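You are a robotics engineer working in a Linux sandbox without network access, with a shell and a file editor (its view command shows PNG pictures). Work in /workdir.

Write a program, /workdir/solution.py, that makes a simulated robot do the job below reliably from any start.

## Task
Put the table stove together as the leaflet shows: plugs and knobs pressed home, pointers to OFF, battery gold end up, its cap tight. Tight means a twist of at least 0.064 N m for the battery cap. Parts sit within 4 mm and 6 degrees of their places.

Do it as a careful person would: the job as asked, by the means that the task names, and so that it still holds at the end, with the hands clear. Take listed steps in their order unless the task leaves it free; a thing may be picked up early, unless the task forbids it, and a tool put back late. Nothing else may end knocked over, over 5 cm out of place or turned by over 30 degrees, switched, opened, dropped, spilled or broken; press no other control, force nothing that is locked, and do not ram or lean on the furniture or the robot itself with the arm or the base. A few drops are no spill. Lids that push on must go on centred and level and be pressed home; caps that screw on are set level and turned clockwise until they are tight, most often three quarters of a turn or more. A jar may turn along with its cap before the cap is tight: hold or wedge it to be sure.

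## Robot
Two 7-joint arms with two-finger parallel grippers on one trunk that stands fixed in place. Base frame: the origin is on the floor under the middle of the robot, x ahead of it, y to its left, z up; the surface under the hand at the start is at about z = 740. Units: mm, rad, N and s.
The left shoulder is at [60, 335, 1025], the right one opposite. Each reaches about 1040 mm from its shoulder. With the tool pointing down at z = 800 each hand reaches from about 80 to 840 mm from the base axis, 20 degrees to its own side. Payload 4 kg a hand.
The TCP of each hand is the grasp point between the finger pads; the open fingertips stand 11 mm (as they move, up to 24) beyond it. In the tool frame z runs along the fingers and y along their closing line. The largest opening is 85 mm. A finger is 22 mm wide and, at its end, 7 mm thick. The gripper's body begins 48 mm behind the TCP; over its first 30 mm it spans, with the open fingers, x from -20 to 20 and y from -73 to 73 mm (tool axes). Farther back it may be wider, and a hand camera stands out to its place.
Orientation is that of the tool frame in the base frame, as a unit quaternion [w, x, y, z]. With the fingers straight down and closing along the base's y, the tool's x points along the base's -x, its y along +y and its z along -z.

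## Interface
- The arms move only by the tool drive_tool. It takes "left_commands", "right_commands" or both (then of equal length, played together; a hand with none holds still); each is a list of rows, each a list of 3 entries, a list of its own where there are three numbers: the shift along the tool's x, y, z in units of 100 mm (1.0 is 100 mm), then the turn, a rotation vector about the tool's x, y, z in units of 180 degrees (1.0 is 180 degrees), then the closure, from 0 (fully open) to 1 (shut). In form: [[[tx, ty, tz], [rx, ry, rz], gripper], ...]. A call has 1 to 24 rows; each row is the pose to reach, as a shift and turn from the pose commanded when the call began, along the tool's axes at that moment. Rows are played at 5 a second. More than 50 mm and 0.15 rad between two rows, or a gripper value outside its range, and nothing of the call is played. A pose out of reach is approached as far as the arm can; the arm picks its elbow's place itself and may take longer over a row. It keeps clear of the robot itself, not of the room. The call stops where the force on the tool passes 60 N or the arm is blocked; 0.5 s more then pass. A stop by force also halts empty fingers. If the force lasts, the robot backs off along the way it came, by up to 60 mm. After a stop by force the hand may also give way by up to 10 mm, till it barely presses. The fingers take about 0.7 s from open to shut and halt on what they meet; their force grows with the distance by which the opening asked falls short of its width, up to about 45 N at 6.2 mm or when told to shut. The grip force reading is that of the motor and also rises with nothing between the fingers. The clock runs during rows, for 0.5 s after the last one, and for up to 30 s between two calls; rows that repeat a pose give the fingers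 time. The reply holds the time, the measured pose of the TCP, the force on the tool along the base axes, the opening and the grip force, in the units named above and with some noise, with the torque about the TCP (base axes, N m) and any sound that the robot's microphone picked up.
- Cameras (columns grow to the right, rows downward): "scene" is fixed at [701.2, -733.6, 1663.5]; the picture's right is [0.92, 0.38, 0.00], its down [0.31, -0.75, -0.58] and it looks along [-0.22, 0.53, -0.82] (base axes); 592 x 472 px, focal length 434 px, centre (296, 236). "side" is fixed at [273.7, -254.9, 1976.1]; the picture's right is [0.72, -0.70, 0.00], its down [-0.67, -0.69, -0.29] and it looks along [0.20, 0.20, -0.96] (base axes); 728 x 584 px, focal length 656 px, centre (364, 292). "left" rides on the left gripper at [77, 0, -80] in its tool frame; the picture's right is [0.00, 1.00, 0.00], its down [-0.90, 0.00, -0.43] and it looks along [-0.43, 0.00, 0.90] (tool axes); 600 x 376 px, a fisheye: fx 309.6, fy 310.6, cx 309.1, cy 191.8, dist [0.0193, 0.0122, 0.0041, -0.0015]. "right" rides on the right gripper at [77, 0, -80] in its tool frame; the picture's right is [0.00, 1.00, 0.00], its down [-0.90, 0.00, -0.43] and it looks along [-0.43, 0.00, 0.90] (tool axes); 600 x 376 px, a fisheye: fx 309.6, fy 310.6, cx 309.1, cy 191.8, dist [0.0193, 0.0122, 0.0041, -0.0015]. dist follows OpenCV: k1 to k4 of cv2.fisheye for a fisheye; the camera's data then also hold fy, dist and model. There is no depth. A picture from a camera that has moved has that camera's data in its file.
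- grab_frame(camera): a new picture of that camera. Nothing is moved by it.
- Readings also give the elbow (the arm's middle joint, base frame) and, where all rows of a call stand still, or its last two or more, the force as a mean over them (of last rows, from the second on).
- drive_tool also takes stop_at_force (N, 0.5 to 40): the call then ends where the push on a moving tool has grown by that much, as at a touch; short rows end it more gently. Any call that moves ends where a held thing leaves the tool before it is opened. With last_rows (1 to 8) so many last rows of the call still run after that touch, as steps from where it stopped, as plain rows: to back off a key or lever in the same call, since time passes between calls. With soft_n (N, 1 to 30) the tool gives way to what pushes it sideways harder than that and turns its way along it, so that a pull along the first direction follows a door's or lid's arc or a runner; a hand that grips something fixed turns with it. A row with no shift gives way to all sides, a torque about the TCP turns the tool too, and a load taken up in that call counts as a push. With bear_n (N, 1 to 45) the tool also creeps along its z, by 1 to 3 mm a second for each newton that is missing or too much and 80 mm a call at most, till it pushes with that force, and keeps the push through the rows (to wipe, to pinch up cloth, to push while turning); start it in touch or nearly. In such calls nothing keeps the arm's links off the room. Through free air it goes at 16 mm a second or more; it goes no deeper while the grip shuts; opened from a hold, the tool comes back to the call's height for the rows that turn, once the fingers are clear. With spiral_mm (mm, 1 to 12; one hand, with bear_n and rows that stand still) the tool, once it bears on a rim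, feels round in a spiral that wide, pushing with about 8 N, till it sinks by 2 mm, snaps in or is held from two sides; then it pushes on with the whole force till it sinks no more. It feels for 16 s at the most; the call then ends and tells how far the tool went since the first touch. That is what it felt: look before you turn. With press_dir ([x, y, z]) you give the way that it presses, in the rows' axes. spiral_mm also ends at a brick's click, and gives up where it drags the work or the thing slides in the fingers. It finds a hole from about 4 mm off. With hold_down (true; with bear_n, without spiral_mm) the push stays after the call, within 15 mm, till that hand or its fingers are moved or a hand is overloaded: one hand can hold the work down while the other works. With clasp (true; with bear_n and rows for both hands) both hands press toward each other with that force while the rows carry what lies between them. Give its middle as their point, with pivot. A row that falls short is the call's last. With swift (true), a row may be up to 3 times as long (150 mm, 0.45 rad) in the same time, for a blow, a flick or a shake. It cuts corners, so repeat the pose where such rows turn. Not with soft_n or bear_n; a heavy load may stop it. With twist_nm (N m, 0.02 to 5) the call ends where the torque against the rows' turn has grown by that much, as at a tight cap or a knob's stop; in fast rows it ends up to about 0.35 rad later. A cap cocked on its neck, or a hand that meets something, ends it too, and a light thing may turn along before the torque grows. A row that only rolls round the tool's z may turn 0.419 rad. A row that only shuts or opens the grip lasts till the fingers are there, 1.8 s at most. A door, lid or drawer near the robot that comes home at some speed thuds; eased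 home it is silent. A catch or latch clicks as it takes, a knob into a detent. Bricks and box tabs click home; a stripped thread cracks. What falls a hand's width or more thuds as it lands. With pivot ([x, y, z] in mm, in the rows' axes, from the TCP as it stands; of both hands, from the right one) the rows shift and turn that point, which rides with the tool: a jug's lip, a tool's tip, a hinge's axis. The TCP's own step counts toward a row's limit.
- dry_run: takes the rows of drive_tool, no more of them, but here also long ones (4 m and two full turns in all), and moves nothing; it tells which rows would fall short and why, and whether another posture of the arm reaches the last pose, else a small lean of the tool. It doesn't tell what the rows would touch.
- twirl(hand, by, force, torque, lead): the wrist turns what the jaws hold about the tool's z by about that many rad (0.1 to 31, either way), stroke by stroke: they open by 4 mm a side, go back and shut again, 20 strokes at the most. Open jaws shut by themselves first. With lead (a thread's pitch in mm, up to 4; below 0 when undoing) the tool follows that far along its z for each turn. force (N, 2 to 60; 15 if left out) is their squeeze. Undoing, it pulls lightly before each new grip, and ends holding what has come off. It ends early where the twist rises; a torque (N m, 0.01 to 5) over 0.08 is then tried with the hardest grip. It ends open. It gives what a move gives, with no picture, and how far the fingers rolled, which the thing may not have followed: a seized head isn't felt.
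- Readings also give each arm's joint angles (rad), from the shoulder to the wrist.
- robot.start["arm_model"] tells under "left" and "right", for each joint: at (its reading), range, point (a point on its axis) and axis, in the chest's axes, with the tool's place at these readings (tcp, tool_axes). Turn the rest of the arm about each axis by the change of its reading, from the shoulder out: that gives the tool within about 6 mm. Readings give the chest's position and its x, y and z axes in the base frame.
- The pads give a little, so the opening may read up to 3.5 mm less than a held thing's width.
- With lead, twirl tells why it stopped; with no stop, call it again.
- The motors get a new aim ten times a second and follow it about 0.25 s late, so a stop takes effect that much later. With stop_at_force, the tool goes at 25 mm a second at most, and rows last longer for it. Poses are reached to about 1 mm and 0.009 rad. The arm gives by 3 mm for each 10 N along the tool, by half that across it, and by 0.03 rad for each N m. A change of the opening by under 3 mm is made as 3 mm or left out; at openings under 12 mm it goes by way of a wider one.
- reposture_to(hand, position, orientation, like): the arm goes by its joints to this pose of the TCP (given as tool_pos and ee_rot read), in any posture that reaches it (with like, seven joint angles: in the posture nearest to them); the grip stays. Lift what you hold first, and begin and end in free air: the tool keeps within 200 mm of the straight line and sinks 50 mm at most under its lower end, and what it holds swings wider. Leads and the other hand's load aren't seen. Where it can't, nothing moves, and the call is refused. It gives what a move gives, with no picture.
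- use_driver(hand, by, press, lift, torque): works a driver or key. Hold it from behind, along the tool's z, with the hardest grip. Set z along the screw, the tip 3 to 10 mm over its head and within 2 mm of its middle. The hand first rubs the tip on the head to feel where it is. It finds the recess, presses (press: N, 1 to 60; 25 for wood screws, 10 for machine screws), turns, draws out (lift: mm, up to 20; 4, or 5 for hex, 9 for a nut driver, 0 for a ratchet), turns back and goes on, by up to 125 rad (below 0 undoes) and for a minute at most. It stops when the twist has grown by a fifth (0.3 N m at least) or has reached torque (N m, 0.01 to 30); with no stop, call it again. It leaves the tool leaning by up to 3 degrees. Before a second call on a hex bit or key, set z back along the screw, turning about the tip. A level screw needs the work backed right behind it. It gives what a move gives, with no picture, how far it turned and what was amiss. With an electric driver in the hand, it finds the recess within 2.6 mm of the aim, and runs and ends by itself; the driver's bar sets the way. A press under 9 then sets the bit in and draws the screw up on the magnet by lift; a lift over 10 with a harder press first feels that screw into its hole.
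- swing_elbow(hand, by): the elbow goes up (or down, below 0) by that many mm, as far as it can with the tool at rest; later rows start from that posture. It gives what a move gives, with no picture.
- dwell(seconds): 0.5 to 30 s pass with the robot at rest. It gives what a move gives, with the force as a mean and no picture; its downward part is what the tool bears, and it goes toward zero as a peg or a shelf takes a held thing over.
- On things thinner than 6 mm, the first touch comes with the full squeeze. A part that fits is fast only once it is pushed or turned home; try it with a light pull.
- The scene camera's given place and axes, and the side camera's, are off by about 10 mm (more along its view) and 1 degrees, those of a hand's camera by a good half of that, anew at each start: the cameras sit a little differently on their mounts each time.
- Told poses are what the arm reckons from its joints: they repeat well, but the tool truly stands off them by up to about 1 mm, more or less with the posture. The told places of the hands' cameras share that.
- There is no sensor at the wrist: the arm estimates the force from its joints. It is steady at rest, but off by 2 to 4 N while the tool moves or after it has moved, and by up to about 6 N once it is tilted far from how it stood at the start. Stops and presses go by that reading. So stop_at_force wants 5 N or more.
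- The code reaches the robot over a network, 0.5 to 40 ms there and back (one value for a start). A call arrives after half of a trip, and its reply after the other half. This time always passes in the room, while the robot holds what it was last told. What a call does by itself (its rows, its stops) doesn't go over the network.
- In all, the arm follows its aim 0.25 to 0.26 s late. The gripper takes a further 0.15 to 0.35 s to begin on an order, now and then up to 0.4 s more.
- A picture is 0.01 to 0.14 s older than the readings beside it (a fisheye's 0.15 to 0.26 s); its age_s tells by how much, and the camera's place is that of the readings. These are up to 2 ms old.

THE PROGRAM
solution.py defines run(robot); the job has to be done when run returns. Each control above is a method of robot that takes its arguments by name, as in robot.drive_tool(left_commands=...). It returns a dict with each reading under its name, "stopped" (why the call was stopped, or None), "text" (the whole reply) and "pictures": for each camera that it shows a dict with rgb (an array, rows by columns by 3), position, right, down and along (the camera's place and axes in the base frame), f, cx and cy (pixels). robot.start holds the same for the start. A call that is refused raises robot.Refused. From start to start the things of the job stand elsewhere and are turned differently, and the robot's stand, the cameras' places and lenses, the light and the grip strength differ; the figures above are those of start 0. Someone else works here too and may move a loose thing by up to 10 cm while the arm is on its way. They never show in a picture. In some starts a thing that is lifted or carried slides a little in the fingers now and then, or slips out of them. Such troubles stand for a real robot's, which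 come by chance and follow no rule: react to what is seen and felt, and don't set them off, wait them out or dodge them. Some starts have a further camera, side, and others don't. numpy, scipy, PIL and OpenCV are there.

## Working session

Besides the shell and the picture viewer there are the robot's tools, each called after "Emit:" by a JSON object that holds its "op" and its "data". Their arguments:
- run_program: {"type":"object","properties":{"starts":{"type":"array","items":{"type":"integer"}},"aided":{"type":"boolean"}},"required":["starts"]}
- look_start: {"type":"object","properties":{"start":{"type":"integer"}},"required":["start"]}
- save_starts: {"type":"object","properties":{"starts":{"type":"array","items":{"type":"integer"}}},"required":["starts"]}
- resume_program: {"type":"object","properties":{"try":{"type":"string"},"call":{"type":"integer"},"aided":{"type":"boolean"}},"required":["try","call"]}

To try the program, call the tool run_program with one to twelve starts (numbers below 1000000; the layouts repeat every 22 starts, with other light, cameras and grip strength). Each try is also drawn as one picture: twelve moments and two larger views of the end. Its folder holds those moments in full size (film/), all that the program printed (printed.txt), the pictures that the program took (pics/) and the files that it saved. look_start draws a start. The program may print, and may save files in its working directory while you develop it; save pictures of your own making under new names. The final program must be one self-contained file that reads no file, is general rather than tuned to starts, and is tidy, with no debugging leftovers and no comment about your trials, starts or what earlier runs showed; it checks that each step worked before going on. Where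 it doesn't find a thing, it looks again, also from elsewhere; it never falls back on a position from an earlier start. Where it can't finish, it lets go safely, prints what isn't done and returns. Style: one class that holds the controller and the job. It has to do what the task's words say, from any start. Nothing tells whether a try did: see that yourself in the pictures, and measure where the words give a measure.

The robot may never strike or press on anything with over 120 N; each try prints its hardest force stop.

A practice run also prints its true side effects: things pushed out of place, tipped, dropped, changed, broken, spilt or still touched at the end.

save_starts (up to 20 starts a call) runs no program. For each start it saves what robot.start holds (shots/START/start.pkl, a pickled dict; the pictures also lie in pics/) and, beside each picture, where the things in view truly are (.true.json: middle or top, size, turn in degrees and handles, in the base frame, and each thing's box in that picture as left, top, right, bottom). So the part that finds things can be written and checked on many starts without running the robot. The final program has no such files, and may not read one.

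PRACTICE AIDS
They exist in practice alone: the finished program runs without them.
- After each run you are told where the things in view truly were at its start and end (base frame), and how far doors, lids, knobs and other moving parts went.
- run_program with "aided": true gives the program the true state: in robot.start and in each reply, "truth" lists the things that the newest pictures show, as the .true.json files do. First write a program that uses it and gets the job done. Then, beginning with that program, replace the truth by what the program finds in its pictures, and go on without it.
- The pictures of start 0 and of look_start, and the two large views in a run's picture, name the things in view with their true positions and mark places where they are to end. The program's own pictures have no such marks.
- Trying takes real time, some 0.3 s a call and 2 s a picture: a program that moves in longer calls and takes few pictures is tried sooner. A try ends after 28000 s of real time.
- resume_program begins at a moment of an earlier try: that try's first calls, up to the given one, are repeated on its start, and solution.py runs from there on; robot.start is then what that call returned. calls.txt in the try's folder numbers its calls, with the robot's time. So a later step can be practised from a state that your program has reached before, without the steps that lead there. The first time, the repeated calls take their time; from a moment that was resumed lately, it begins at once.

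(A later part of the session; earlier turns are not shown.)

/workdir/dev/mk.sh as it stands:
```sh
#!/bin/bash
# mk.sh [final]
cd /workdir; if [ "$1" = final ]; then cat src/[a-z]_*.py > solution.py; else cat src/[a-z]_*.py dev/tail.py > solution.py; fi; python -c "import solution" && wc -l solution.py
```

```bash
cd /workdir; cat src/g_*.py src/h_*.py
```

```text
# ---------------------------------------------------------------- the robot at work

# Poses of the left hand (x, y, z, heading, lean); the right hand's are their mirror images.
PARK = (330, 580, 1070, -1.57, 0.0)
MEETING = np.array([540.0, 0.0, 990.0])
SURVEY = [(380, 480, 1040, -1.57, 0.25), (680, 480, 1030, -1.57, 0.25), (700, 130, 1020, -0.5, 0.4),
          (520, 110, 1000, 0.9, 0.3), (560, 110, 990, -2.7, 0.25), (370, 150, 1040, -1.57, 0.25)]


class StoveFitter:
    def __init__(self, robot):
        self.robot, self.reading = robot, robot.start
        self.arms = {hand: Record(opening=85.0) for hand in SIDE}
        for self.hand in SIDE:
            self.take_stock()
        self.levers, self.mounts = {}, {hand: np.zeros(6) for hand in SIDE}
        self.table_tones = self.stove = self.table = self.ground = None
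        self.things, self.slots, self.missed = [], PLUGS_IN_BLOCK, []
        self.held, self.snapped = None, False

    # ------------------------------------------------------------ moving the working hand

    @property
    def arm(self):
        return self.arms[self.hand]

    def read(self, name):
        return np.array(self.reading[f"{self.hand}_{name}"], float)

    def measured_axes(self):
        return Rotation.from_quat(np.roll(self.read("ee_rot"), -1)).as_matrix()

    def take_stock(self):
        """Takes the measured pose for the commanded one, which rows are counted from."""
        arm = self.arm
        arm.tcp, arm.axes = self.read("tool_pos"), self.measured_axes()
        arm.fixes, arm.turn_fixes = np.ones(3), 1
        arm.turn = turn_of(arm.axes)
        joint = -SIDE[self.hand] * self.read("joint angles")[6]
        arm.twist = joint + wrap(arm.turn[0] - heading(wrist_from_shoulder(self.hand, arm.tcp, arm.turn)) - joint)

    def is_at(self, tcp, turn, turned=0.06):
        return np.linalg.norm(self.read("tool_pos") - tcp) < 5 and np.allclose(self.arm.axes, tool_axes(turn), atol=turned)

    def drive(self, rows, **options):
        closure = float(np.clip(1 - self.arm.opening / 85, 0, 1))
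        rows = [[(shift / 100).tolist(), (spin / np.pi).tolist(), closure] for shift, spin in rows]
        self.reading = self.robot.drive_tool(**{f"{self.hand}_commands": rows}, **options)
        sounds = self.reading["text"].partition("heard:")[2]
        self.snapped = self.snapped or "snap" in sounds or "click" in sounds

    def stay(self, count, **options):
        self.drive([np.zeros((2, 3))] * count, **options)

    def jaws_to(self, opening):
        self.arm.opening = opening
        self.stay(2)
        return float(self.read("gripper_width"))

    def follow(self, poses, **options):
        """Plays poses (TCP, turn, twist) and keeps track of the commanded pose."""
        arm = self.arm
        for chunk in (poses[i:i + 24] for i in range(0, len(poses), 24)):
            self.drive([((tcp - arm.tcp) @ arm.axes, Rotation.from_matrix(arm.axes.T @ tool_axes(turn)).as_rotvec())
                        for tcp, turn, _ in chunk], **options)
            arm.tcp, arm.turn, arm.twist = chunk[-1]
            arm.axes, error = tool_axes(arm.turn), self.read("tool_pos") - arm.tcp
            if "out of reach" in self.reading["text"]:
                self.take_stock()
                if not self.is_at(*chunk[-1][:2], turned=0.012):
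                    return
            elif self.reading["stopped"] and options and np.hypot(*error[:2]) < 3:
                arm.tcp, arm.fixes[2] = arm.tcp + error * UP, 0
            elif self.reading["stopped"]:
                self.take_stock()
            elif np.linalg.norm(self.read("force")) < 5 and not options:
                if np.linalg.norm(error[arm.fixes > 0]) > 3:
                    arm.fixes, arm.turn_fixes = np.zeros(3), 0
                arm.fixes, arm.turn_fixes = np.minimum(arm.fixes + 1, 6), min(arm.turn_fixes + 1, 20)
                spin = Rotation.from_matrix(arm.axes.T @ self.measured_axes()).as_rotvec()
                arm.tcp = arm.tcp + error / arm.fixes
                arm.axes = arm.axes @ Rotation.from_rotvec(spin / arm.turn_fixes).as_matrix()
            if self.reading["stopped"]:
                return

    def path(self, stops, stride):
        """Poses along straight lines through stops (TCP, turn); the wrist turns the way round that it can."""
        poses = [(self.arm.tcp, self.arm.turn, self.arm.twist)]
        for tcp, turn in stops:
            tcp0, turn0, twist0 = poses[-1]
            toward0, toward = [heading(wrist_from_shoulder(self.hand, *pose)) for pose in ((tcp0, turn0), (tcp, turn))]
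            twist, change = wrap(turn[0] - toward), turn - turn0
            if abs(wrap(change[0])) < 0.01:
                twist = twist0 + wrap(twist - twist0)
            change[0] = twist - twist0 + wrap(toward - toward0)
            change[0] += wrap(turn[0] - turn0[0] - change[0])
            count = int(max(np.linalg.norm(tcp - tcp0) / stride, np.linalg.norm(change) / 0.125)) + 1
            poses += [(tcp0 + (tcp - tcp0) * share, turn0 + change * share, twist0 + (twist - twist0) * share)
                      for share in np.r_[np.arange(1, count + 1) / count, 1]]
        return poses[1:]

    def move(self, *stops, stride=40, settle=0):
        poses = self.path(stops, stride)
        self.follow(poses + poses[-1:] * settle)
        if self.reading["stopped"]:
            raise RuntimeError(f"the {self.hand} hand was stopped: {self.reading['stopped']}")

    def rise(self, by, stride=15):
        self.move((self.arm.tcp + by * UP, self.arm.turn), stride=stride)

    def lower(self, tcp, stride=2.5, force=6):
        """Goes straight down to a place, or to a touch; tells how far above the place the hand then is."""
        self.follow(self.path([(tcp, self.arm.turn)], stride), stop_at_force=force)
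        return self.read("tool_pos")[2] - tcp[2]

    def tallest(self):
        return max([thing.pose[2] + KINDS[thing.name].height for thing in self.things if thing.mounted] + [TOP + 40])

    def travel(self, tcp, turn):
        """Goes to a pose with the hand and its load over everything on the table, and comes to rest."""
        safe, here = self.tallest() + 15 + (self.held.grip.offset[2] if self.held else 25), self.arm.tcp
        stops = [(np.r_[here[:2], safe], self.arm.turn)] if here[2] < safe - 3 else []
        if tcp[2] < safe - 3:
            stops.append((np.r_[tcp[:2], safe], turn))
        self.move(*stops, (tcp, turn), settle=2)

    def go_to_post(self, post):
        x, y, z, bearing, lean = post
        self.travel(np.array([x, y * SIDE[self.hand], z], float), np.array([bearing * SIDE[self.hand], lean, 0]))

    def unwind(self):
        """Brings the arm back if its shoulder or wrist has gone over, where their joints soon run out."""
        joints = self.read("joint angles")
        if min(joints[[1, 5]]) < 0 or max(np.abs(joints[[0, 4]])) > 2.3:
            self.go_to_post(PARK)
            with suppress(self.robot.Refused):
                self.reading = self.robot.reposture_to(hand=self.hand, position=self.read("tool_pos").tolist(),
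                                                       orientation=[0, 0.5 ** 0.5, -SIDE[self.hand] * 0.5 ** 0.5, 0],
                                                       like=[0.0, 0.5, 0.0, 1.5, 0.0, 1.2, 2.3])
            self.take_stock()

    def use(self, hand):
        """Only one hand is over the table at a time."""
        if hand != self.hand:
            self.go_to_post(PARK)
            self.hand = hand
        self.unwind()

    # ------------------------------------------------------------ looking

    def picture(self):
        picture = self.robot.grab_frame(camera=self.hand)["pictures"][self.hand]
        tcp = self.read("tool_pos")
        lever = self.levers.setdefault(self.hand, camera_axes(picture) @ (picture["position"] - tcp))
        return make_view(picture, self.hand, tcp, self.measured_axes(), float(self.read("gripper_width")), lever)

    def corrected(self, view):
        return mask_fingers(mounted(view, self.mounts[view.hand]))

    def without_stove(self, view):
        return masked(view, [placed(slab(*zip(-STOVE_HALF, STOVE_HALF), (TABLE - TOP, 0), 65), self.stove)])

    def heights(self, *left_out):
        return height_map(self.ground, self.stove, [thing for thing in self.things
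                                                    if not any(thing is other for other in left_out)])

    def clear_height(self, tcp, turn):
        """The TCP's height at which the hand is over all that is known there, and over any loose part."""
        heights = np.maximum(with_margins(self.heights())[-1], TOP)
        return tcp[2] + shortfall(heights, hand_points(self.arm.opening), tcp, turn) + 10

    def look_at(self, target, turn, distance):
        """A view of a point from about that far, with the hand clear of everything."""
        axes = tool_axes(turn)
        places = [target - axes @ (CAMERA + [-slant * far, 0, far])
                  for far in np.linspace(distance, 150, 4) for slant in (0.22, 0.35, 0.5, 0.7)]
        tcp = next((place for place in places if strain(self.hand, place, turn) < np.inf), places[0])
        tcp[2] = max(tcp[2], self.clear_height(tcp, turn))
        if np.hypot(*(tcp - self.arm.tcp)[:2]) < 90 and tcp[2] > self.arm.tcp[2] and np.allclose(axes, self.arm.axes, atol=0.1):
            self.move((np.r_[self.arm.tcp[:2], tcp[2]], turn), (tcp, turn), stride=25, settle=2)
        else:
            self.travel(tcp, turn)
        return self.corrected(self.picture())

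    def tour(self, shift=(0, 0, 0, 0, 0)):
        """Views of the whole table from both hands."""
        views = []
        for hand in sorted(SIDE, key=lambda name: name != self.hand):
            self.use(hand)
            self.arm.opening = 85
            for post in SURVEY:
                self.go_to_post(np.add(post, shift))
                views.append(self.picture())
        return views

    def on_stove(self, place):
        return np.r_[placed(place, self.stove), self.stove[3]]

    def stove_is_at(self, pose):
        """Moves the stove, and all that is mounted on it, in the robot's picture of the table."""
        for thing in self.things:
            if thing.mounted:
                place = (thing.pose - self.stove)[:3] @ about_z(self.stove[3])
                thing.pose = np.r_[placed(place, pose), pose[3]]
        self.stove = pose

    def survey(self):
        self.use("left")
        for shift in (0, 0, 0, 0, 0), (-30, 30, 40, 0.3, 0):
            views = self.tour(shift)
            self.table_tones = {hand: table_tone([view for view in views if view.hand == hand]) for hand in SIDE}
            grey = mosaic(views, TOP, self.table_tones)["grey"]
            stove, score = find_rectangle(grey, STOVE_HALF, TOP, np.arange(-0.45, 0.46, 0.03))
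            if score > 0.35:
                break
        else:
            raise RuntimeError("the stove was not found")
        self.mounts, self.stove = calibrate(views, stove)
        self.things = [thing_at(name, self.on_stove([x, y, 0]), mounted=True) for name, x, y in FITTINGS]
        views = [self.corrected(view) for view in views]
        grey = mosaic([self.without_stove(view) for view in views], TABLE, self.table_tones)["grey"]
        self.table, self.ground = table_top(grey), leaflet_heights(grey, self.stove)
        self.take_in(views)

    def missing(self):
        names = ["block"] + [step.name for step in LEAFLET]
        for thing in self.things:
            if thing.name in names:
                names.remove(thing.name)
        return names

    def take_in(self, views):
        """Adds those of the missing things that these views show standing on the table."""
        allowed = self.table & ~near_stove(self.stove, 5) & (self.ground == TABLE)
        loose = [thing for thing in self.things if not thing.mounted]
        names = [name for name in self.missing() if KINDS[name].look]
        self.things += find_things([self.without_stove(view) for view in views], self.table_tones, names, loose, allowed)
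        self.fill_block()

    def fill_block(self):
        """Places the plugs that are still in the block by the block's pose."""
        self.things = [thing for thing in self.things if not thing.slot]
        self.things += [thing_at("spark plug", np.r_[placed(slot, block.pose), 0.0], slot=slot)
                        for block in self.loose("block") for slot in self.slots]

    def out_of_block(self, part):
        self.slots, part.slot = [slot for slot in self.slots if slot != part.slot], None

    def loose(self, name):
        return [thing for thing in self.things if thing.name == name and not thing.mounted]

    def forget(self, *gone):
        self.things = [thing for thing in self.things if not any(thing is other for other in gone)]
        self.fill_block()

    def search(self, name, near):
        """Looks for a thing from above where it was last, then over the whole table."""
        wanted = "block" if name == "spark plug" and self.slots else name
        if near is not None:
            self.take_in([self.look_at(np.r_[near[:2], TABLE], self.arm.turn, 380)])
        for shift in (0, 0, 0, 0, 0), (-30, 40, -30, 0.3, 0):
            if wanted in self.missing():
                views = [self.corrected(view) for view in self.tour(shift)]
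                self.forget(*[thing for thing in self.things if thing.pose[2] == TABLE and KINDS[thing.name].look])
                self.take_in(views)
                if wanted == name and name in self.missing():
                    self.rescue(name, views, near)
            if self.loose(name):
                return
        raise LookupError(f"no {name} was found")

    # ------------------------------------------------------------ getting a fallen part back

    def look_round(self, target, far):
        """Views of a place from three sides, as far as these can be reached."""
        def posts(turn):
            return target - (far * np.array([[-0.1, 0.55, 1], [-0.75, 0, 1], [-0.1, -0.55, 1]]) + CAMERA) @ tool_axes(turn).T

        def cost(hand, turn):
            return sum(min(strain(hand, tcp, turn), 9) for tcp in posts(turn)) + 4 * abs(turn[1] - 0.2) + (hand != self.hand)

        hand, turn = min(((hand, np.array([bearing, lean, 0])) for hand in SIDE for bearing in ALL_ROUND
                          for lean in (-0.2, 0, 0.2, 0.45, 0.7)), key=lambda option: cost(*option))
        self.use(hand)
        self.arm.opening, views = 85, []
        for tcp in posts(turn):
            tcp[2] = max(tcp[2], self.clear_height(tcp, turn))
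            if strain(hand, tcp, turn) < np.inf:
                self.travel(tcp, turn)
                views.append(self.corrected(self.picture()))
        return views

    def for_fallen(self, views, name):
        """The views without the known parts of that name, and with the stove half free: it hides only what is lower."""
        twins = [placed(hull(name), thing.pose) for thing in self.things if thing.name == name]
        return [masked(Record(**{**vars(view), "free": (view.free + self.without_stove(view).free) / 2}), twins)
                for view in views]

    def bounds(self):
        heights = self.heights()
        return cv2.erode(heights, np.ones((7, 7))), heights

    def look_closely(self, name, places):
        """How a part lies at the first of these places that clearly shows it, else at the likeliest; or None."""
        best = Record(score=0.55)
        for place in places:
            views = self.for_fallen(self.look_round(place, max(140, 2.6 * KINDS[name].radius)), name)
            if len(views) > 1:
                best = max(best, make_out(views, name, self.bounds(), place), key=lambda part: part.score)
            if best.score > 0.75:
                break
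        return best if best.score > 0.55 else None

    def rescue(self, name, views, near):
        """Looks for a part that may lie any way up, and stands it up if it has to."""
        part = self.look_closely(name, likely_places(self.for_fallen(views, name), name, self.bounds(), self.table, near))
        for _ in range(4):
            if part and part.axes[2, 2] < 0.99:
                part = self.look_closely(name, [self.stand_up(part)])
        if part and part.axes[2, 2] >= 0.99:
            self.things.append(thing_at(name, np.r_[part.foot, heading(part.axes[:, 0])]))

    def stand_up(self, part):
        """Takes a fallen part and sets it down on a free spot, right side up if it can; tells where it then is."""
        plan = plan_rescue(part, self.heights(), self.missed)
        if plan.cost == np.inf:
            raise RuntimeError(f"the fallen {part.name} is out of reach")
        self.use(plan.hand)
        self.arm.opening, above = plan.opening, plan.tcp + 25 * plan.away
        self.travel(np.r_[above[:2], max(above[2] + 30, self.clear_height(above, plan.turn))], plan.turn)
        if self.lower(above, stride=5, force=8) < 3:
            self.lower(plan.tcp - UP, stride=4, force=8)
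        if not self.is_at(plan.tcp, plan.turn) or abs(self.jaws_to(0) - plan.grip.width) > 3:
            self.missed.append(plan)
            self.free_hand()
            return part.foot + BODIES[part.name].middle * part.axes[:, 2]
        self.bound_for_table(part.name, plan.down)
        self.move((above, plan.turn), stride=8)
        self.rise(self.tallest() - TABLE)
        if plan.handed:
            self.hand_over(part.name, plan.grip)
        spot = self.held.part.pose[:3]
        self.free_hand()
        return spot + BODIES[part.name].middle * UP

    def bound_for_table(self, name, grip):
        """Notes that the working hand holds a part that is to be set down on a free spot."""
        heights = self.heights()
        spot, points = free_spot(self.hand, name, heights, self.table), hand_points(grip.width + 9)
        _, grip.take = best_stance(self.hand, grip, spot, ALL_ROUND, with_margins(heights), points)
        self.held = Record(part=thing_at(name, np.r_[spot, 0]), grip=grip)

    def hand_over(self, name, grip):
        """The other hand takes the held part by its top, if it can, and is then the working hand."""
        def way_in(tcp, turn):
            return [(tcp + [0, 190 * SIDE[self.hand], 0], turn * [1, 0, 0]), (tcp - 70 * tool_axes(turn)[:, 2], turn)]

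        giver, taker = sorted(SIDE, key=lambda hand: hand != self.hand)
        giving, taking = meeting(giver, grip.lean[0])
        by_top, opening, taken = round_grip(name, BODIES[name].cylinders[0][2] - 2, 0), min(grip.width + 16, 85), False
        self.move(*way_in(MEETING, giving), (MEETING, giving), settle=3)
        if not self.is_at(MEETING, giving):
            return
        tcp = self.read("tool_pos") + self.measured_axes() @ tool_axes((0, *grip.lean)).T @ (by_top.offset - grip.offset)
        try:
            self.hand = taker
            self.unwind()
            self.arm.opening = opening
            self.move(*way_in(tcp, taking), settle=3)
            if self.is_at(*way_in(tcp, taking)[1]):
                self.lower(tcp, stride=5, force=10)
                taken = self.is_at(tcp, taking) and abs(self.jaws_to(0) - grip.width) < 3
        finally:
            self.hand = giver if taken else taker
            self.jaws_to(opening)
            self.move(*way_in(self.arm.tcp, self.arm.turn)[::-1], stride=25)
            self.go_to_post(PARK)
            self.hand = taker if taken else giver
        if taken:
            self.bound_for_table(name, by_top)
        self.move(way_in(self.arm.tcp, self.arm.turn)[0])
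```

```bash
cd /workdir; cat src/i_*.py; cat dev/tail.py dev/x_drop.py dev/t17.py dev/F.py; cat dev/lab.txt
```

```text
    def find_stove_again(self):
        """Looks at the whole stove from high up, in case it has been moved."""
        views = []
        for y in (-100, 100):
            view = self.look_at(np.r_[self.stove[0], y + 60 * SIDE[self.hand], TOP], self.arm.turn, 330)
            views.append(self.without_load(view))
        grey = mosaic(views, TOP, self.table_tones)["grey"]
        pose, _ = find_rectangle(grey, STOVE_HALF, TOP, self.stove[3] + np.arange(-0.45, 0.46, 0.03))
        pose, score = max((fit(view, stove_outline, pose, (0, 1, 3), (12, 6, 3, 2)) for view in views), key=lambda r: r[1])
        if score > 0.25:
            self.stove_is_at(pose)

    # ------------------------------------------------------------ taking a part

    def approach(self, step, failed):
        """Brings a hand over a part for this step and measures the part there; gives it and the grip for it."""
        name, near = step.name, None
        for _ in range(6):
            if near is not None or not self.loose(name):
                self.search(name, near)
            seat, parts = self.on_stove(step.place), self.loose(name)
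            part = parts[0] if name == "spark plug" else max(parts, key=lambda thing: thing.pose[1] * step.place[1])
            below = [thing for thing in self.things
                     if thing.mounted and np.hypot(*(thing.pose - seat)[:2]) < 5 and not KINDS[thing.name].hole]
            seat[2] = max(seat[2], step.entry - KINDS[name].tips)
            grip = plan_grip(part, seat, self.heights(part, *below), self.hand, failed)
            if grip.cost == np.inf:
                raise RuntimeError(f"the {name} is out of reach")
            self.use(grip.hand)
            self.arm.opening = max(jaws(name)[0], 30)
            sign = self.loose("block")[0] if part.slot else part
            shape, before = KINDS[sign.name], sign.pose
            view = self.look_at(before[:3] + 10 * UP, stance(grip, before, grip.take)[1], max(165, 3 * shape.radius))
            sign.pose, score = locate(view, shape.outline, before, shape.period)
            near = None if score > 0.45 else before
            if near is None and np.linalg.norm((sign.pose - before)[:2]) < 6:
                if sign is part:
                    grip.take += sign.pose[3] - before[3]
                else:
                    self.fill_block()
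                    part = self.loose(name)[0]
                if self.still_there(sign, part, grip):
                    return part, grip
                near = before
            if near is not None:
                self.forget(sign)
        raise RuntimeError(f"the {name} could not be made out")

    def still_there(self, sign, part, grip):
        """A last look, at the part or at what it stands in, with the fingertips just over it."""
        tcp, turn = stance(grip, part.pose, grip.take)
        high = max(self.arm.tcp[2], self.clear_height(tcp, turn))
        self.move((np.r_[self.arm.tcp[:2], high], self.arm.turn), (np.r_[tcp[:2], high], turn), stride=25)
        self.arm.opening = jaws(part.name)[0]
        self.lower(tcp + (KINDS[part.name].height - KINDS[part.name].tips + 5) * UP, stride=5, force=8)
        self.move((self.arm.tcp, turn))
        pose, score = locate(self.corrected(self.picture()), KINDS[sign.name].outline, sign.pose, reaches=(4, 2))
        return score > 0.3 and np.linalg.norm(pose - sign.pose) < 3.5

    def take(self, part, grip):
        tcp, _ = stance(grip, part.pose, grip.take)
        self.arm.opening = jaws(part.name)[0]
        short = self.lower(tcp, stride=5, force=8)
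        if short > 3:
            raise RuntimeError(f"the fingers met something {short:.0f} mm above their place on the {part.name}")
        width = self.jaws_to(0)
        if abs(width - KINDS[part.name].width) > 3:
            raise RuntimeError(f"the jaws shut to {width:.1f} mm on the {part.name}")
        grip.offset = grip.offset + (self.read("tool_pos") - tcp) * UP
        self.held, self.snapped = Record(part=part, grip=grip), False
        self.rise(24, stride=8)

    def holding(self):
        return self.held is not None and abs(self.read("gripper_width") - self.held.grip.width) < 3

    def in_hand(self):
        """Where the held part is if it has not slid, with the yaw of its seat."""
        return np.r_[self.read("tool_pos") - about_z(self.arm.turn[0]) @ self.held.grip.offset, self.stove[3]]

    def without_load(self, view):
        if self.held is None or KINDS[self.held.part.name].hole:
            return view
        return masked(view, [placed(hull(self.held.part.name), self.in_hand())])

    # ------------------------------------------------------------ mounting it

    def aim(self, step):
        """Carries the part beside its seat, looks at both, and gives the TCP and turn that put it home."""
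        shape, grip = KINDS[step.name], self.held.grip
        for first in True, False:
            seat = self.on_stove(step.place)
            tcp, turn = stance(grip, seat, grip.leave)
            back = 0 if shape.hole else 32 + 0.6 * shape.radius + 30 * np.sin(turn[1])
            self.travel(tcp + (self.tallest() + 15 - seat[2]) * UP - back * level(turn[0]), turn)
            if not self.holding():
                raise RuntimeError(f"the {step.name} slipped out of the fingers")
            view = self.corrected(self.picture())
            base = min((thing for thing in self.things if thing.name == step.onto and thing.mounted),
                       key=lambda thing: np.linalg.norm((thing.pose - seat)[:2]))
            pose, score = locate(self.without_load(view), KINDS[step.onto].outline, base.pose)
            offset = (pose - base.pose) * (score > 0.35)
            if score > 0.35 or not first:
                break
            self.find_stove_again()
        if base.pose[2] == TOP or np.linalg.norm(offset) > 5:   # parts higher up have play of their own
            self.stove_is_at(self.stove + offset)
        elif shape.hole:
            offset /= 2
        return stance(grip, seat + offset - self.held_offset(view), grip.leave)

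    def held_offset(self, view):
        """How far the held part is seen to have slid from its place in the hand; small amounts are doubted."""
        name, expected = self.held.part.name, self.in_hand()
        expected[:3] += 1.3 * unit(expected[:3] - view.place)       # it looks a little farther off than it is
        pose, _ = locate(view, KINDS[name].outline, expected)
        free = (0, 1) if name == "drip tray" else (0, 1, 2)
        pose, score = fit(view, unsigned(KINDS[name].outline), pose, free, (4, 3, 2, 2, 2))
        offset = (pose - expected)[:3] @ about_z(self.arm.turn[0])
        doubt = np.array({"drip tray": (2, 3, 1), "spark plug": (12, 12, 12)}.get(name, (1.2, 9, 1.5)))
        return np.r_[about_z(self.arm.turn[0]) @ (offset ** 3 / (offset ** 2 + doubt ** 2)), 0] * (score > 0.35)

    def seat(self, step):
        """Lowers the part onto its seat, and feels for the way in if it lands on the rim."""
        depth = step.entry - TOP - step.place[2]
        enough = depth - min(0.55 * depth, 13)
        for _ in range(3):
            home, turn = self.aim(step)
            start = home + (depth + (36 if KINDS[step.name].hole else 10)) * UP
            self.move((np.r_[home[:2], self.arm.tcp[2]], turn), (start, turn), stride=20)
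            self.lower(home - 6 * UP)
            on_rim = self.read("tool_pos")[2] - home[2] > enough
            if self.holding() and on_rim:
                self.stay(3, bear_n=8, spiral_mm=4)
                self.take_stock()
            if not self.holding():
                raise RuntimeError(f"the {step.name} slipped out of the fingers")
            if self.read("tool_pos")[2] - home[2] <= enough:
                if on_rim and KINDS[step.onto].look:        # feeling about drags a loose base aside: ease it back
                    self.move((self.arm.tcp + (home - self.arm.tcp) * [0.5, 0.5, 0], turn), settle=1)
                return
        raise RuntimeError(f"the {step.name} did not go onto its seat")

    def let_go(self):
        name, width, self.held = self.held.part.name, self.held.grip.width, None
        self.jaws_to(max(jaws(name)[1], width + 8))
        self.rise(KINDS[name].height - KINDS[name].tips + 12, stride=10)

    def over(self, part, opening, tips):
        """Brings the upright hand over a mounted part; gives the TCP that has the fingertips at that height on it."""
        grip = Record(lean=(0, 0), offset=(tips + fingertip(opening)) * UP)
        layers, points = with_margins(self.heights(part)), hand_points(opening)
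        cost, bearing = best_stance(self.hand, grip, part.pose, self.arm.turn[:1], layers, points)
        if cost > 1.5:
            options = [(*best_stance(hand, grip, part.pose, ALL_ROUND, layers, points), hand) for hand in SIDE]
            _, bearing, hand = min(options, key=lambda option: option[0] + (option[2] != self.hand))
            self.use(hand)
        tcp, turn = stance(grip, part.pose, bearing)
        above = tcp + (KINDS[part.name].height - tips + 14) * UP
        self.arm.opening = opening
        if cost > 1.5:
            self.travel(above, turn)
        else:
            self.move((above, turn), settle=3)
        return tcp

    def push_down(self):
        """Pushes harder step by step until something snaps, giving way sideways so that the stove stays put."""
        sag = -0.2 * level(heading(self.arm.tcp - SHOULDER[self.hand]))
        gone, force = np.zeros(3), np.zeros(3)
        while force[2] < 51 and gone[2] > -54 and not self.snapped:
            shift = 0.2 * force * [1, 1, 0] + 3 * (sag - UP)
            self.drive([(shift @ self.arm.axes, np.zeros(3))] * 3)
            if self.reading["stopped"]:
                return self.take_stock()
            gone, force = gone + shift, self.read("force")
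        self.drive([(-gone @ self.arm.axes * k / 4, np.zeros(3)) for k in range(1, 5)])

    def pinch_pin(self, plug):
        """Shuts the jaws on a plug's pin, so that they can push on its shoulder without sliding off."""
        self.lower(self.over(plug, 16, 47.5), stride=4)
        for _ in range(4):
            width = self.jaws_to(0)
            if 0.7 < width < 5:
                return
            self.jaws_to(16)
            self.rise(3 if width > 5 else -3)
        raise RuntimeError("the spark plug is not in its hole")

    def press(self, part):
        """Presses a plug or a knob home."""
        for _ in range(3):
            if self.snapped:
                return
            if part.name == "spark plug":
                self.pinch_pin(part)
                self.lower(self.arm.tcp - 8 * UP)
            elif not 4 < self.lower(self.over(part, 0, KINDS[part.name].height) - 8 * UP) < 14:
                raise RuntimeError(f"the {part.name} is not on its seat")
            self.push_down()
            self.jaws_to(16)
            self.rise(25)
        if not self.snapped:
            print(f"A {part.name} was pressed hard but was not heard to snap home.")

    def tighten(self, cap):
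        """Turns the battery cap clockwise until the wrist feels it tight, and feels that it has gone down."""
        for _ in range(3):
            self.lower(self.over(cap, 42, 5), stride=5, force=8)
            tight = any(self.twirl(by=24, torque=0.12, lead=2) for _ in range(3))
            self.rise(30)
            height = self.lower(self.over(cap, 0, KINDS[cap.name].height) - 14 * UP) - 14
            self.rise(20)
            if tight and height < -THREAD / 2:
                cap.pose[2] -= THREAD
                return
            if tight:                                   # cocked on its neck: undo it and start again
                self.lower(self.over(cap, 42, 5), stride=5, force=8)
                self.twirl(by=-4, lead=-2)
                self.rise(30)
        raise RuntimeError("the battery cap did not get tight")

    def twirl(self, **how):
        self.reading = self.robot.twirl(hand=self.hand, force=20, **how)
        tight = "torque" in (self.reading["stopped"] or "")
        self.take_stock()
        self.jaws_to(42)
        return tight

    def inspect(self, part):
        """Checks by sight, if need be from two sides, that a part is on its seat."""
        shape = KINDS[part.name]
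        target = part.pose[:3] + shape.height * UP * (not shape.hole)
        for turn in self.arm.turn, np.array([self.arm.turn[0] - np.copysign(1.2, self.arm.twist), 0, 0]):
            view = self.look_at(target, turn, max(150, 3 * shape.radius))
            pose, score = fit(view, unsigned(shape.outline), part.pose, (0, 1, 3) if shape.period else (0, 1))
            if score > 0.33 and np.linalg.norm((pose - part.pose)[:2]) < 4.8 and abs(pose[3] - part.pose[3]) < 0.1:
                return
        raise RuntimeError(f"the {part.name} is not seen on its seat")

    def mount(self, step):
        """One step of the leaflet, with fresh tries after a mishap."""
        failed, part = [], None
        for attempt in range(7):
            try:
                if attempt:
                    self.recover(part)
                part, grip = self.approach(step, failed)
                failed.append(grip)
                self.take(part, grip)
                self.seat(step)
                self.let_go()
                self.out_of_block(part)
                part.pose, part.mounted = self.on_stove(step.place), True
                if part.name in ("spark plug", "knob"):
                    self.press(part)
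                elif part.name == "battery cap":
                    self.tighten(part)
                return self.inspect(part)
            except (RuntimeError, self.robot.Refused) as mishap:
                print(f"Mishap: {mishap}.")
        raise RuntimeError(f"the {step.name} could not be mounted")

    def recover(self, part):
        """Frees the hand after a mishap, and finds out afresh where and how the part lies."""
        dropped = self.held is not None and not self.holding()
        near = self.arm.tcp if dropped or part is None else part.pose
        self.free_hand()
        if dropped:
            self.out_of_block(part)
        self.forget(part)
        if part is not None and not part.slot and part.name in self.missing():
            self.rescue(part.name, [self.corrected(view) for view in self.tour()], near)

    def free_hand(self):
        """Sets a held part down at its place on the table, and lifts the empty hand."""
        if self.holding():
            tcp, turn = stance(self.held.grip, self.held.part.pose, self.held.grip.take)
            self.travel(tcp + 25 * UP, turn)
            self.lower(tcp - 40 * UP, force=5)
            self.let_go()
        elif self.arm.opening == 0:
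            self.jaws_to(min(self.read("gripper_width") + 10, 85))
        self.held = None
        self.rise(max(self.clear_height(self.arm.tcp, self.arm.turn) - self.arm.tcp[2], 5))

    def assemble(self):
        steps = list(LEAFLET)
        try:
            self.survey()
            while steps:
                self.mount(steps[0])
                steps.pop(0)
            print("The stove is put together.")
        except (RuntimeError, LookupError, self.robot.Refused) as mishap:
            print(f"Stopped, since {mishap}. Not done: {', '.join(step.name for step in steps)}.")
            with suppress(RuntimeError, self.robot.Refused):
                self.free_hand()
        with suppress(RuntimeError, self.robot.Refused):
            self.go_to_post(PARK)


def run(robot):
    StoveFitter(robot).assemble()


# ---- development logging
import pickle as _pk, traceback as _tb, re as _re
np.set_printoptions(suppress=True, linewidth=200, precision=2)
_L = Record(f=None, n=0, me=None, tag='', depth=0, calls=0)
def _say(*a):
    print('%6.1f' % _L.me.reading['time_s'] if _L.me else '', *a, file=_L.f, flush=True)
def _extra(r):
    return ' | '.join(x for x in r['text'].split('\n') if x and not x.startswith(('time_s','left_','right_','chest','truth','left joints','right joints','stopped')))[:400]
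class _R:
    def __init__(s, r): s.r = r; s.start = r.start; s.Refused = r.Refused
    def grab_frame(s, **k):
        r = s.r.grab_frame(**k); me = _L.me; _L.n += 1; _L.calls += 1; h = k['camera']
        d = dict(r['pictures'][h]); d['truth'] = r.get('truth'); d['read'] = {a: b for a, b in me.reading.items() if a not in ('pictures', 'text', 'truth')}
        d['state'] = dict(levers=me.levers, mounts=me.mounts, stove=me.stove, things=me.things, slots=me.slots, tones=me.table_tones, held=me.held, ground=None if me.ground is None else me.ground.astype(np.int16), table=me.table, call=_L.calls)
        _pk.dump(d, open('v%03d_%s_%s.pkl' % (_L.n, h, _L.tag), 'wb')); _say('  pic', _L.n, h, _L.tag)
        return r
    def __getattr__(s, n):
        def f(**k):
            _L.calls += 1; r = getattr(s.r, n)(**k); h = _L.me.hand; o = {a: b for a, b in k.items() if 'commands' not in a}
            print('%6.1f' % r['time_s'], '    .', h[0], n if n != 'drive_tool' else len(k[h + '_commands']), o or '', r[h + '_tool_pos'], 'F', r[h + '_force'], 'w', r[h + '_gripper_width'], 'q7', r[h + '_joint angles'][6], ('STOP ' + r['stopped'].split('; the commanded')[0]) if r['stopped'] else '', _extra(r), file=_L.f, flush=True)
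            return r
        return f
def _brief(x):
    if isinstance(x, Record): return '<view>' if hasattr(x, 'colour') else '{' + ' '.join('%s' % _brief(v) for v in vars(x).values()) + '}'
    if isinstance(x, (tuple, list)): return '(' + ' '.join(_brief(v) for v in x) + ')'
    if isinstance(x, (float, np.floating)): return '%.2f' % x
    return '' if x is None else str(x)
def _wrapm(name):
    g = getattr(StoveFitter, name)
    def f(self, *a, **k):
        old = _L.tag; what = getattr(a[0], 'name', a[0] if isinstance(a[0], str) else '') if a else ''
        _L.tag = name + '-' + what.replace(' ', ''); _say('>', name, what)
        try:
            r = g(self, *a, **k)
            if r is not None: _say('<', name, what, _brief(r))
            return r
        except Exception as e:
            if not getattr(e, 'told', 0): _say('!!', name, what, repr(e)[:300]); e.told = 1
            raise
        finally: _L.tag = old
    setattr(StoveFitter, name, f)
for _n in 'survey search approach take aim seat press tighten inspect mount recover rescue look_closely hand_over set_down stand_up find_stove_again held_offset'.split():
    if hasattr(StoveFitter, _n): _wrapm(_n)
_fit, _find = fit, find_things
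def fit(view, shape, pose, *a, **k):
    r = _fit(view, shape, pose, *a, **k)
    if not _L.depth and _L.f: _say('  fit', _L.tag, r[0], 'd', r[0] - pose, 'score %.2f' % r[1])
    return r
_locate = locate
def locate(view, shape, pose, *a, **k):
    _L.depth += 1; r = _locate(view, shape, pose, *a, **k); _L.depth -= 1
    if not _L.depth and _L.f: _say('  fit', _L.tag, r[0], 'd', r[0] - pose, 'score %.2f' % r[1])
    return r
def find_things(*a, **k):
    _L.depth += 1; r = _find(*a, **k); _L.depth -= 1
    _say('  found', len(r), 'of', len(a[2]), [(t.name, t.pose.round(1).tolist(), round(float(t.score), 2)) for t in r]); return r
def _wrapf(name):
    g = globals()[name]
    def f(*a, **k):
        _L.depth += 1
        try: r = g(*a, **k)
        finally: _L.depth -= 1
        _say('  =', name, _brief(r[:5] if isinstance(r, list) else r).replace('\n', '')); return r
    globals()[name] = f
for _n in 'likely_places make_out plan_rescue'.split(): _wrapf(_n)
def run(robot):
    _L.f = open('log.txt', 'w'); me = _L.me = StoveFitter(_R(robot))
    try: me.assemble()
    except Exception: _say(_tb.format_exc()); print(_tb.format_exc()[-500:])
    _say('mounts', me.mounts)


def _truth(me, robot, name, near):
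    T = robot.grab_frame(camera=me.hand).get('truth') or []; key = name.split()[-1]
    T = sorted([t for t in T if t['name'].endswith(key) and abs(max(t['size']) - max(2 * KINDS[name].radius, KINDS[name].height)) < 1.5], key=lambda t: np.hypot(*(t['centre'] - near)[:2]))
    return [(t['centre'], t['tilt'], t['yaw']) for t in T[:2]]
def run(robot):
    _L.f = open('log.txt', 'w'); me = _L.me = StoveFitter(_R(robot)); rng = np.random.default_rng(int(abs(robot.start['left_tool_pos'][0]) * 10) + SEED)
    me.survey()
    for k in list(rng.permutation(DROPS))[:NDROP]:
        step = LEAFLET[k]; name = step.name
        try:
            part, grip = me.approach(step, []); me.take(part, grip)
            me.rise(75, stride=40)
            goal = me.arm.tcp + (me.on_stove(step.place)[:3] - me.arm.tcp) * [1, 1, 0] * rng.choice(SHARES)
            turn = me.arm.turn + [0, rng.choice([.3, .5, .7]), 0]
            me.move((goal, turn if strain(me.hand, goal, turn) < 9 else me.arm.turn))
            me.arm.opening = 85; me.stay(4)
        except Exception as e:
            _say('skip', name, repr(e)[:100])
            if me.held is None: continue
        _say('DROP', name); out = []
        for k in range(3):
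            try:
                me.recover(part); break
            except (RuntimeError, robot.Refused) as e: out.append(str(e)[:60])
            except Exception: _say(_tb.format_exc()); print(_tb.format_exc()[-400:]); return
        ok = name not in me.missing()
        _say('RESULT', name, ok, out, me.things[-1].pose if ok else '', _truth(me, robot, name, me.arm.tcp))
from F import *
from multiprocessing import Pool
LAB={('023_start1',29):100,('023_start1',32):180,('023_start1',35):0,('023_start1',52):0,('023_start2',71):0,('023_start6',69):0,('023_start0',76):90}
try: LAB.update(eval(open('lab.txt').read()))
except FileNotFoundError: pass
def one(a):
    run,(pic,name,g)=a; me,_,V=group(run,pic); t0=time.time()
    p=make_out(V,name,me.bounds(),g[:3]); tilt=np.degrees(np.arccos(p.axes[2,2])); c=p.foot+p.axes[:,2]*KINDS[name].height/2
    T=[t for v in V for t in (v.truth or []) if t['name'].endswith(name.split()[-1]) and abs(max(t['size'])-max(2*KINDS[name].radius,KINDS[name].height))<1.5 and np.linalg.norm(t['centre']-c)<18]
    tt=LAB.get((run,pic),T[0]['tilt'] if T else None); e=np.linalg.norm(T[0]['centre']-c) if T else 0
    bad=tt is None or abs(tt-tilt)>7 or e>2.5
    return bad,'%s:%d %s t%d/%s e%.1f s%.2f'%(run.replace('start',''),pic,name,tilt,tt,e,p.score),name,p.score
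if __name__=='__main__':
    runs=[r.split('/')[-1] for a in sys.argv[1].split(',') for r in sorted(glob.glob(f'../runs/{a}*'))]
    J=[(r,x) for r in runs for x in logged(r) if len(sys.argv)<3 or x[1] in sys.argv[2:]]
    R=Pool(2).map(one,J); print('\n'.join(r[1] for r in R if r[0])); print(sum(not r[0] for r in R),'good of',len(R),{n:round(min(r[3] for r in R if r[2]==n and not r[0]),2) for n in {r[2] for r in R if not r[0]}})
from T import *
import re
def group(run,pic):
    fs=[]
    for n in range(pic-2,pic+1):
        fs+=glob.glob(f'/workdir/runs/{run}/v%03d_*look_closely*.pkl'%n)
    V=[LV(f) for f in fs]; me=fitter(V[-1]); me.ground=me.ground.astype(float); me.table=V[-1].state['table']
    name=next(n for n in BODIES if n.replace(' ','')==fs[-1].split('-')[-1][:-4])
    return me,name,me.for_fallen(V,name)
def logged(run):
    out=[];pic=0
    for l in open(f'/workdir/runs/{run}/log.txt'):
        if ' pic ' in l: pic=int(l.split()[2])
        m=re.search(r'= make_out \{(.*?) \[(.*?)\] \[(.*)\] (\S+)\}',l)
        if m:
            a=np.array([float(x) for x in re.findall(r'-?\d+\.\d*',m[3])]).reshape(3,3)[:,2]; out.append((pic,m[1],np.r_[np.array(m[2].split(),float)+a*BODIES[m[1]].middle,a]))
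    return out
def draw(v,name,g,out=150,pts=True):
    sh=BODIES[name]; ax=g[None,None,3:]; P=np.vstack([silhouette(v,g[None,None,:3]-sh.middle*ax,ax,*c[:3])[0][0] for c in sh.cylinders+sh.marks])
    return show(v,P if pts else None,g[:3],max(34,KINDS[name].radius*1.3),out)
if __name__=='__main__':
    ims=[];lab=[]
    for a in sys.argv[2:]:
        s,p=map(int,a.split(':')); run=f'{sys.argv[1]}_start{s}'; me,name,V=group(run,p); g=next(x[2] for x in logged(run) if x[0]==p)
        for i in range(3): ims.append(draw(V[min(i,len(V)-1)],name,g,pts=i!=2)); lab.append(f'{a} {name}' if i==0 else '')
    sheet(ims,9,labels=lab)cat: dev/lab.txt: No such file or directory
```

```bash
cd /workdir; dev/mk.sh; nproc; cd dev; cat T.py | head -70; time OMP_NUM_THREADS=1 python t17.py 023
```

```text
1688 solution.py
2
import sys,glob,pickle,json,os,time
src=''.join(open(f).read() for f in sorted(glob.glob('/workdir/src/[a-z]_*.py')))
open('/workdir/dev/sol.py','w').write(src)
from sol import *
import sol
from geo import sheet,gamma
def lv(f,h=None):
    c=pickle.load(open(f,'rb')); h=h or ('right' if 'right' in f.split('/')[-1] else 'left'); r=c['read']; q=r[h+'_ee_rot']
    v=make_view(c,h,np.array(r[h+'_tool_pos']),Rotation.from_quat([*q[1:],q[0]]).as_matrix(),r[h+'_gripper_width'],c.get('state',{}).get('levers',{}).get(h,np.array([0,-34.97,-105.3])))
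    v.rgb=c['rgb']; v.truth=c.get('truth'); v.name=f.split('/')[-1][:-4]; return v
def survey(s): return [lv(f) for f in sorted(glob.glob(f'/workdir/runs/016_start{s}/s_*.pkl'))]
def show(v,P,C,half,out=300,g=.75,col=None):
    u=project(v,np.array(C,float)); s=out/(2*half*v.focal[0]/np.linalg.norm(np.array(C)-v.place))
    im=gamma(cv2.warpAffine(v.rgb[...,::-1].copy(),np.array([[s,0,out/2-s*u[0]],[0,s,out/2-s*u[1]]]),(out,out),flags=cv2.INTER_CUBIC),g)
    if P is not None:
      for i,q in enumerate((project(v,P[:,:3])-u)*s+out/2):
        if abs(q).max()<2000: cv2.circle(im,(int(q[0]*16),int(q[1]*16)),16,(0,255,0) if col is None or col[i] else (0,0,255),-1,cv2.LINE_AA,4)
    return im
S6=(5,6,10,17,25,38)
np.set_printoptions(suppress=True,linewidth=200,precision=2)
def LV(f):
    v=lv(f,'right' if '_right_' in f.split('/')[-1] else 'left'); v.state=pickle.load(open(f,'rb'))['state']; v.f=f
    return mask_fingers(mounted(v,v.state['mounts'][v.hand]))
def G(run,tag): return [LV(f) for f in sorted(glob.glob(f'/workdir/runs/{run}/v*_{tag}.pkl'))]
def nearest(v,name,mounted=None,ahead=45):
    p=v.tcp+v.tool[:,0]*ahead
    return min([t for t in v.state['things'] if t.name==name and mounted in(None,t.mounted)],key=lambda t:np.linalg.norm(t.pose[:2]-p[:2]))
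def fitshow(v,shape,pose,half,z=0,free=(0,1),out=270,reaches=(9,5,3,2)):
    p,sc=fit(v,shape,pose,free,reaches); o=moved(outline_in(v,shape,p),p); m=match(v,o,2)
    im=show(v,o[m.visible],p[:3]+[0,0,z],half,out,col=((m.weight>.5)&(abs(m.offset)<1))[m.visible]); cv2.putText(im,'%s %.2f'%((p-pose)[list(free)].round(1),sc),(3,14),0,.5,(0,255,255),1); return im
def recal(run):
    V=G(run,'survey-'); st=G(run,'aim-throat')[0].state['stove']; return calibrate([mask_fingers(v,12) for v in V],st)
def fitter(v):
    me=StoveFitter.__new__(StoveFitter); s=v.state
    me.mounts,me.stove,me.things,me.table_tones,me.levers=s['mounts'],s['stove'],s['things'],s['tones'],s['levers']; me.hand=v.hand; me.held=None; me.ground=s.get('ground'); return me
023_0:29 spark plug t89/0 e12.4 s0.48
023_0:44 spark plug t163/0 e14.8 s0.55
023_0:59 spark plug t165/0 e15.1 s0.55
023_0:79 spark plug t89/None e0.0 s0.92
023_0:82 spark plug t97/None e0.0 s0.89
023_0:85 spark plug t97/None e0.0 s0.87
023_0:88 spark plug t90/None e0.0 s0.88
023_0:123 small head t180/None e0.0 s0.27
023_0:126 small head t99/None e0.0 s0.21
023_0:129 small head t93/None e0.0 s0.44
023_0:144 small head t180/None e0.0 s0.27
023_0:147 small head t93/None e0.0 s0.44
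023_1:29 knob t9/100 e0.0 s0.73
023_1:35 knob t7/0 e0.0 s0.94
023_1:69 spark plug t89/None e0.0 s0.40
023_1:72 spark plug t89/None e0.0 s0.93
023_1:75 spark plug t90/None e0.0 s0.76
023_1:78 spark plug t97/None e0.0 s0.74
023_1:81 spark plug t98/None e0.0 s0.77
023_2:29 spark plug t100/None e0.0 s0.40
023_2:135 throat t106/None e0.0 s0.09
023_2:138 throat t180/None e0.0 s1.13
023_4:66 simmer cap t31/42 e2.0 s0.83
023_4:81 simmer cap t34/42 e1.6 s0.82
023_4:96 simmer cap t145/42 e6.6 s0.78
023_4:130 big head t180/None e0.0 s1.08
023_4:150 spark plug t89/None e0.0 s0.53
023_4:153 spark plug t58/None e0.0 s0.25
023_5:103 small head t180/None e0.0 s1.15
023_6:52 simmer cap t134/0 e8.3 s1.01
023_6:86 throat t89/None e0.0 s0.20
023_6:89 throat t180/None e0.0 s1.12
023_6:126 small head t180/None e0.0 s1.13
46 good of 79 {'small head': np.float64(0.87), 'pan rest': np.float64(0.93), 'simmer cap': np.float64(0.84), 'battery cap': np.float64(0.85), 'battery': np.float64(0.86), 'big head': np.float64(0.87), 'big cap': np.float64(0.86), 'drip tray': np.float64(0.86), 'throat': np.float64(1.25), 'spark plug': np.float64(0.61), 'knob': np.float64(0.9), 'small cap': np.float64(0.89)}
real	1m42.235s
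user	2m58.190s
sys	0m9.077s
```

```bash
cd /workdir/dev; python F.py 023 2:135 6:86 2:138 6:52 4:96 4:66 1:29 1:35 6:89; python sumdrop.py ../runs/023_start2 ../runs/023_start6 | cut -c1-260
```

```text
== ../runs/023_start2
SPARK PLUG @84 | p29(343,94,760)t0 s.62 => OK [([201.0, 155.0, 4.0], 90, 144.0)]
skip spark plug RuntimeError('the jaws shut to 2.0 mm on the spark plug')
BIG HEAD @210 | p48(708,250,775)t168 s.86 L c3.8 p-2.88 H | p51(517,-506,763)t180 s.75 R c3.0 p-3.14 H | p54(371,708,740)t0 s.81 => OK [([372.0, 707.0, 751.0], 0, 133.0)]
BATTERY CAP @456 | p71(855,181,740)t0 s.89 => OK 
BATTERY @572 | p88(395,-129,747)t90 s.96 R c33.1 p0.79 !!the fingers did not get down to the fallen battery') | p103(395,-129,747)t90 s.96 R c33.1 p0.79 !!the fingers did not get down to the fallen battery') | p118(395,-129,747)t90 s.96 R c33.1 p0.79 !!the fin
THROAT @914 | p135(766,-182,768)t180 s.57 R c5.2 p-2.88 H | p138(487,652,768)t180 s.64 L c3.0 p-3.14 H | p141(519,-505,740)t0 s.61 => OK [([519.0, -504.0, 754.0], 0, -109.0)
== ../runs/023_start6
BIG HEAD @85 | p29(812,123,763)t180 s.95 L c5.6 p-2.88 H | p32(499,-550,740)t0 s.74 => OK [([498.0, -551.0, 751.0], 0, -125.0)
SIMMER CAP @290 | p52(831,41,740)t0 s.99 => OK [([831.0, 40.0, 749.0], 0, -123.0)]
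KNOB @396 | p69(303,336,740)t0 s.94 => OK 
THROAT @508 | p86(705,-92,769)t180 s.69 R c5.0 p-3.14 H | p89(450,622,768)t180 s.63 L c3.0 p-3.14 H | p92(376,-572,740)t0 s.60 => OK [([375.0, -571.0, 754.0], 0, -138.0)
THROAT @759 | p109(375,-570,740)t0 s.60 => OK [([375.0, -571.0, 754.0], 0, -125.0)
SMALL HEAD @883 | p126(843,-143,763)t180 s.95 R c6.7 p-2.62 H | p129(451,624,740)t0 s.87 => OK [([452.0, 624.0, 751.0], 0, 138.0)]
```

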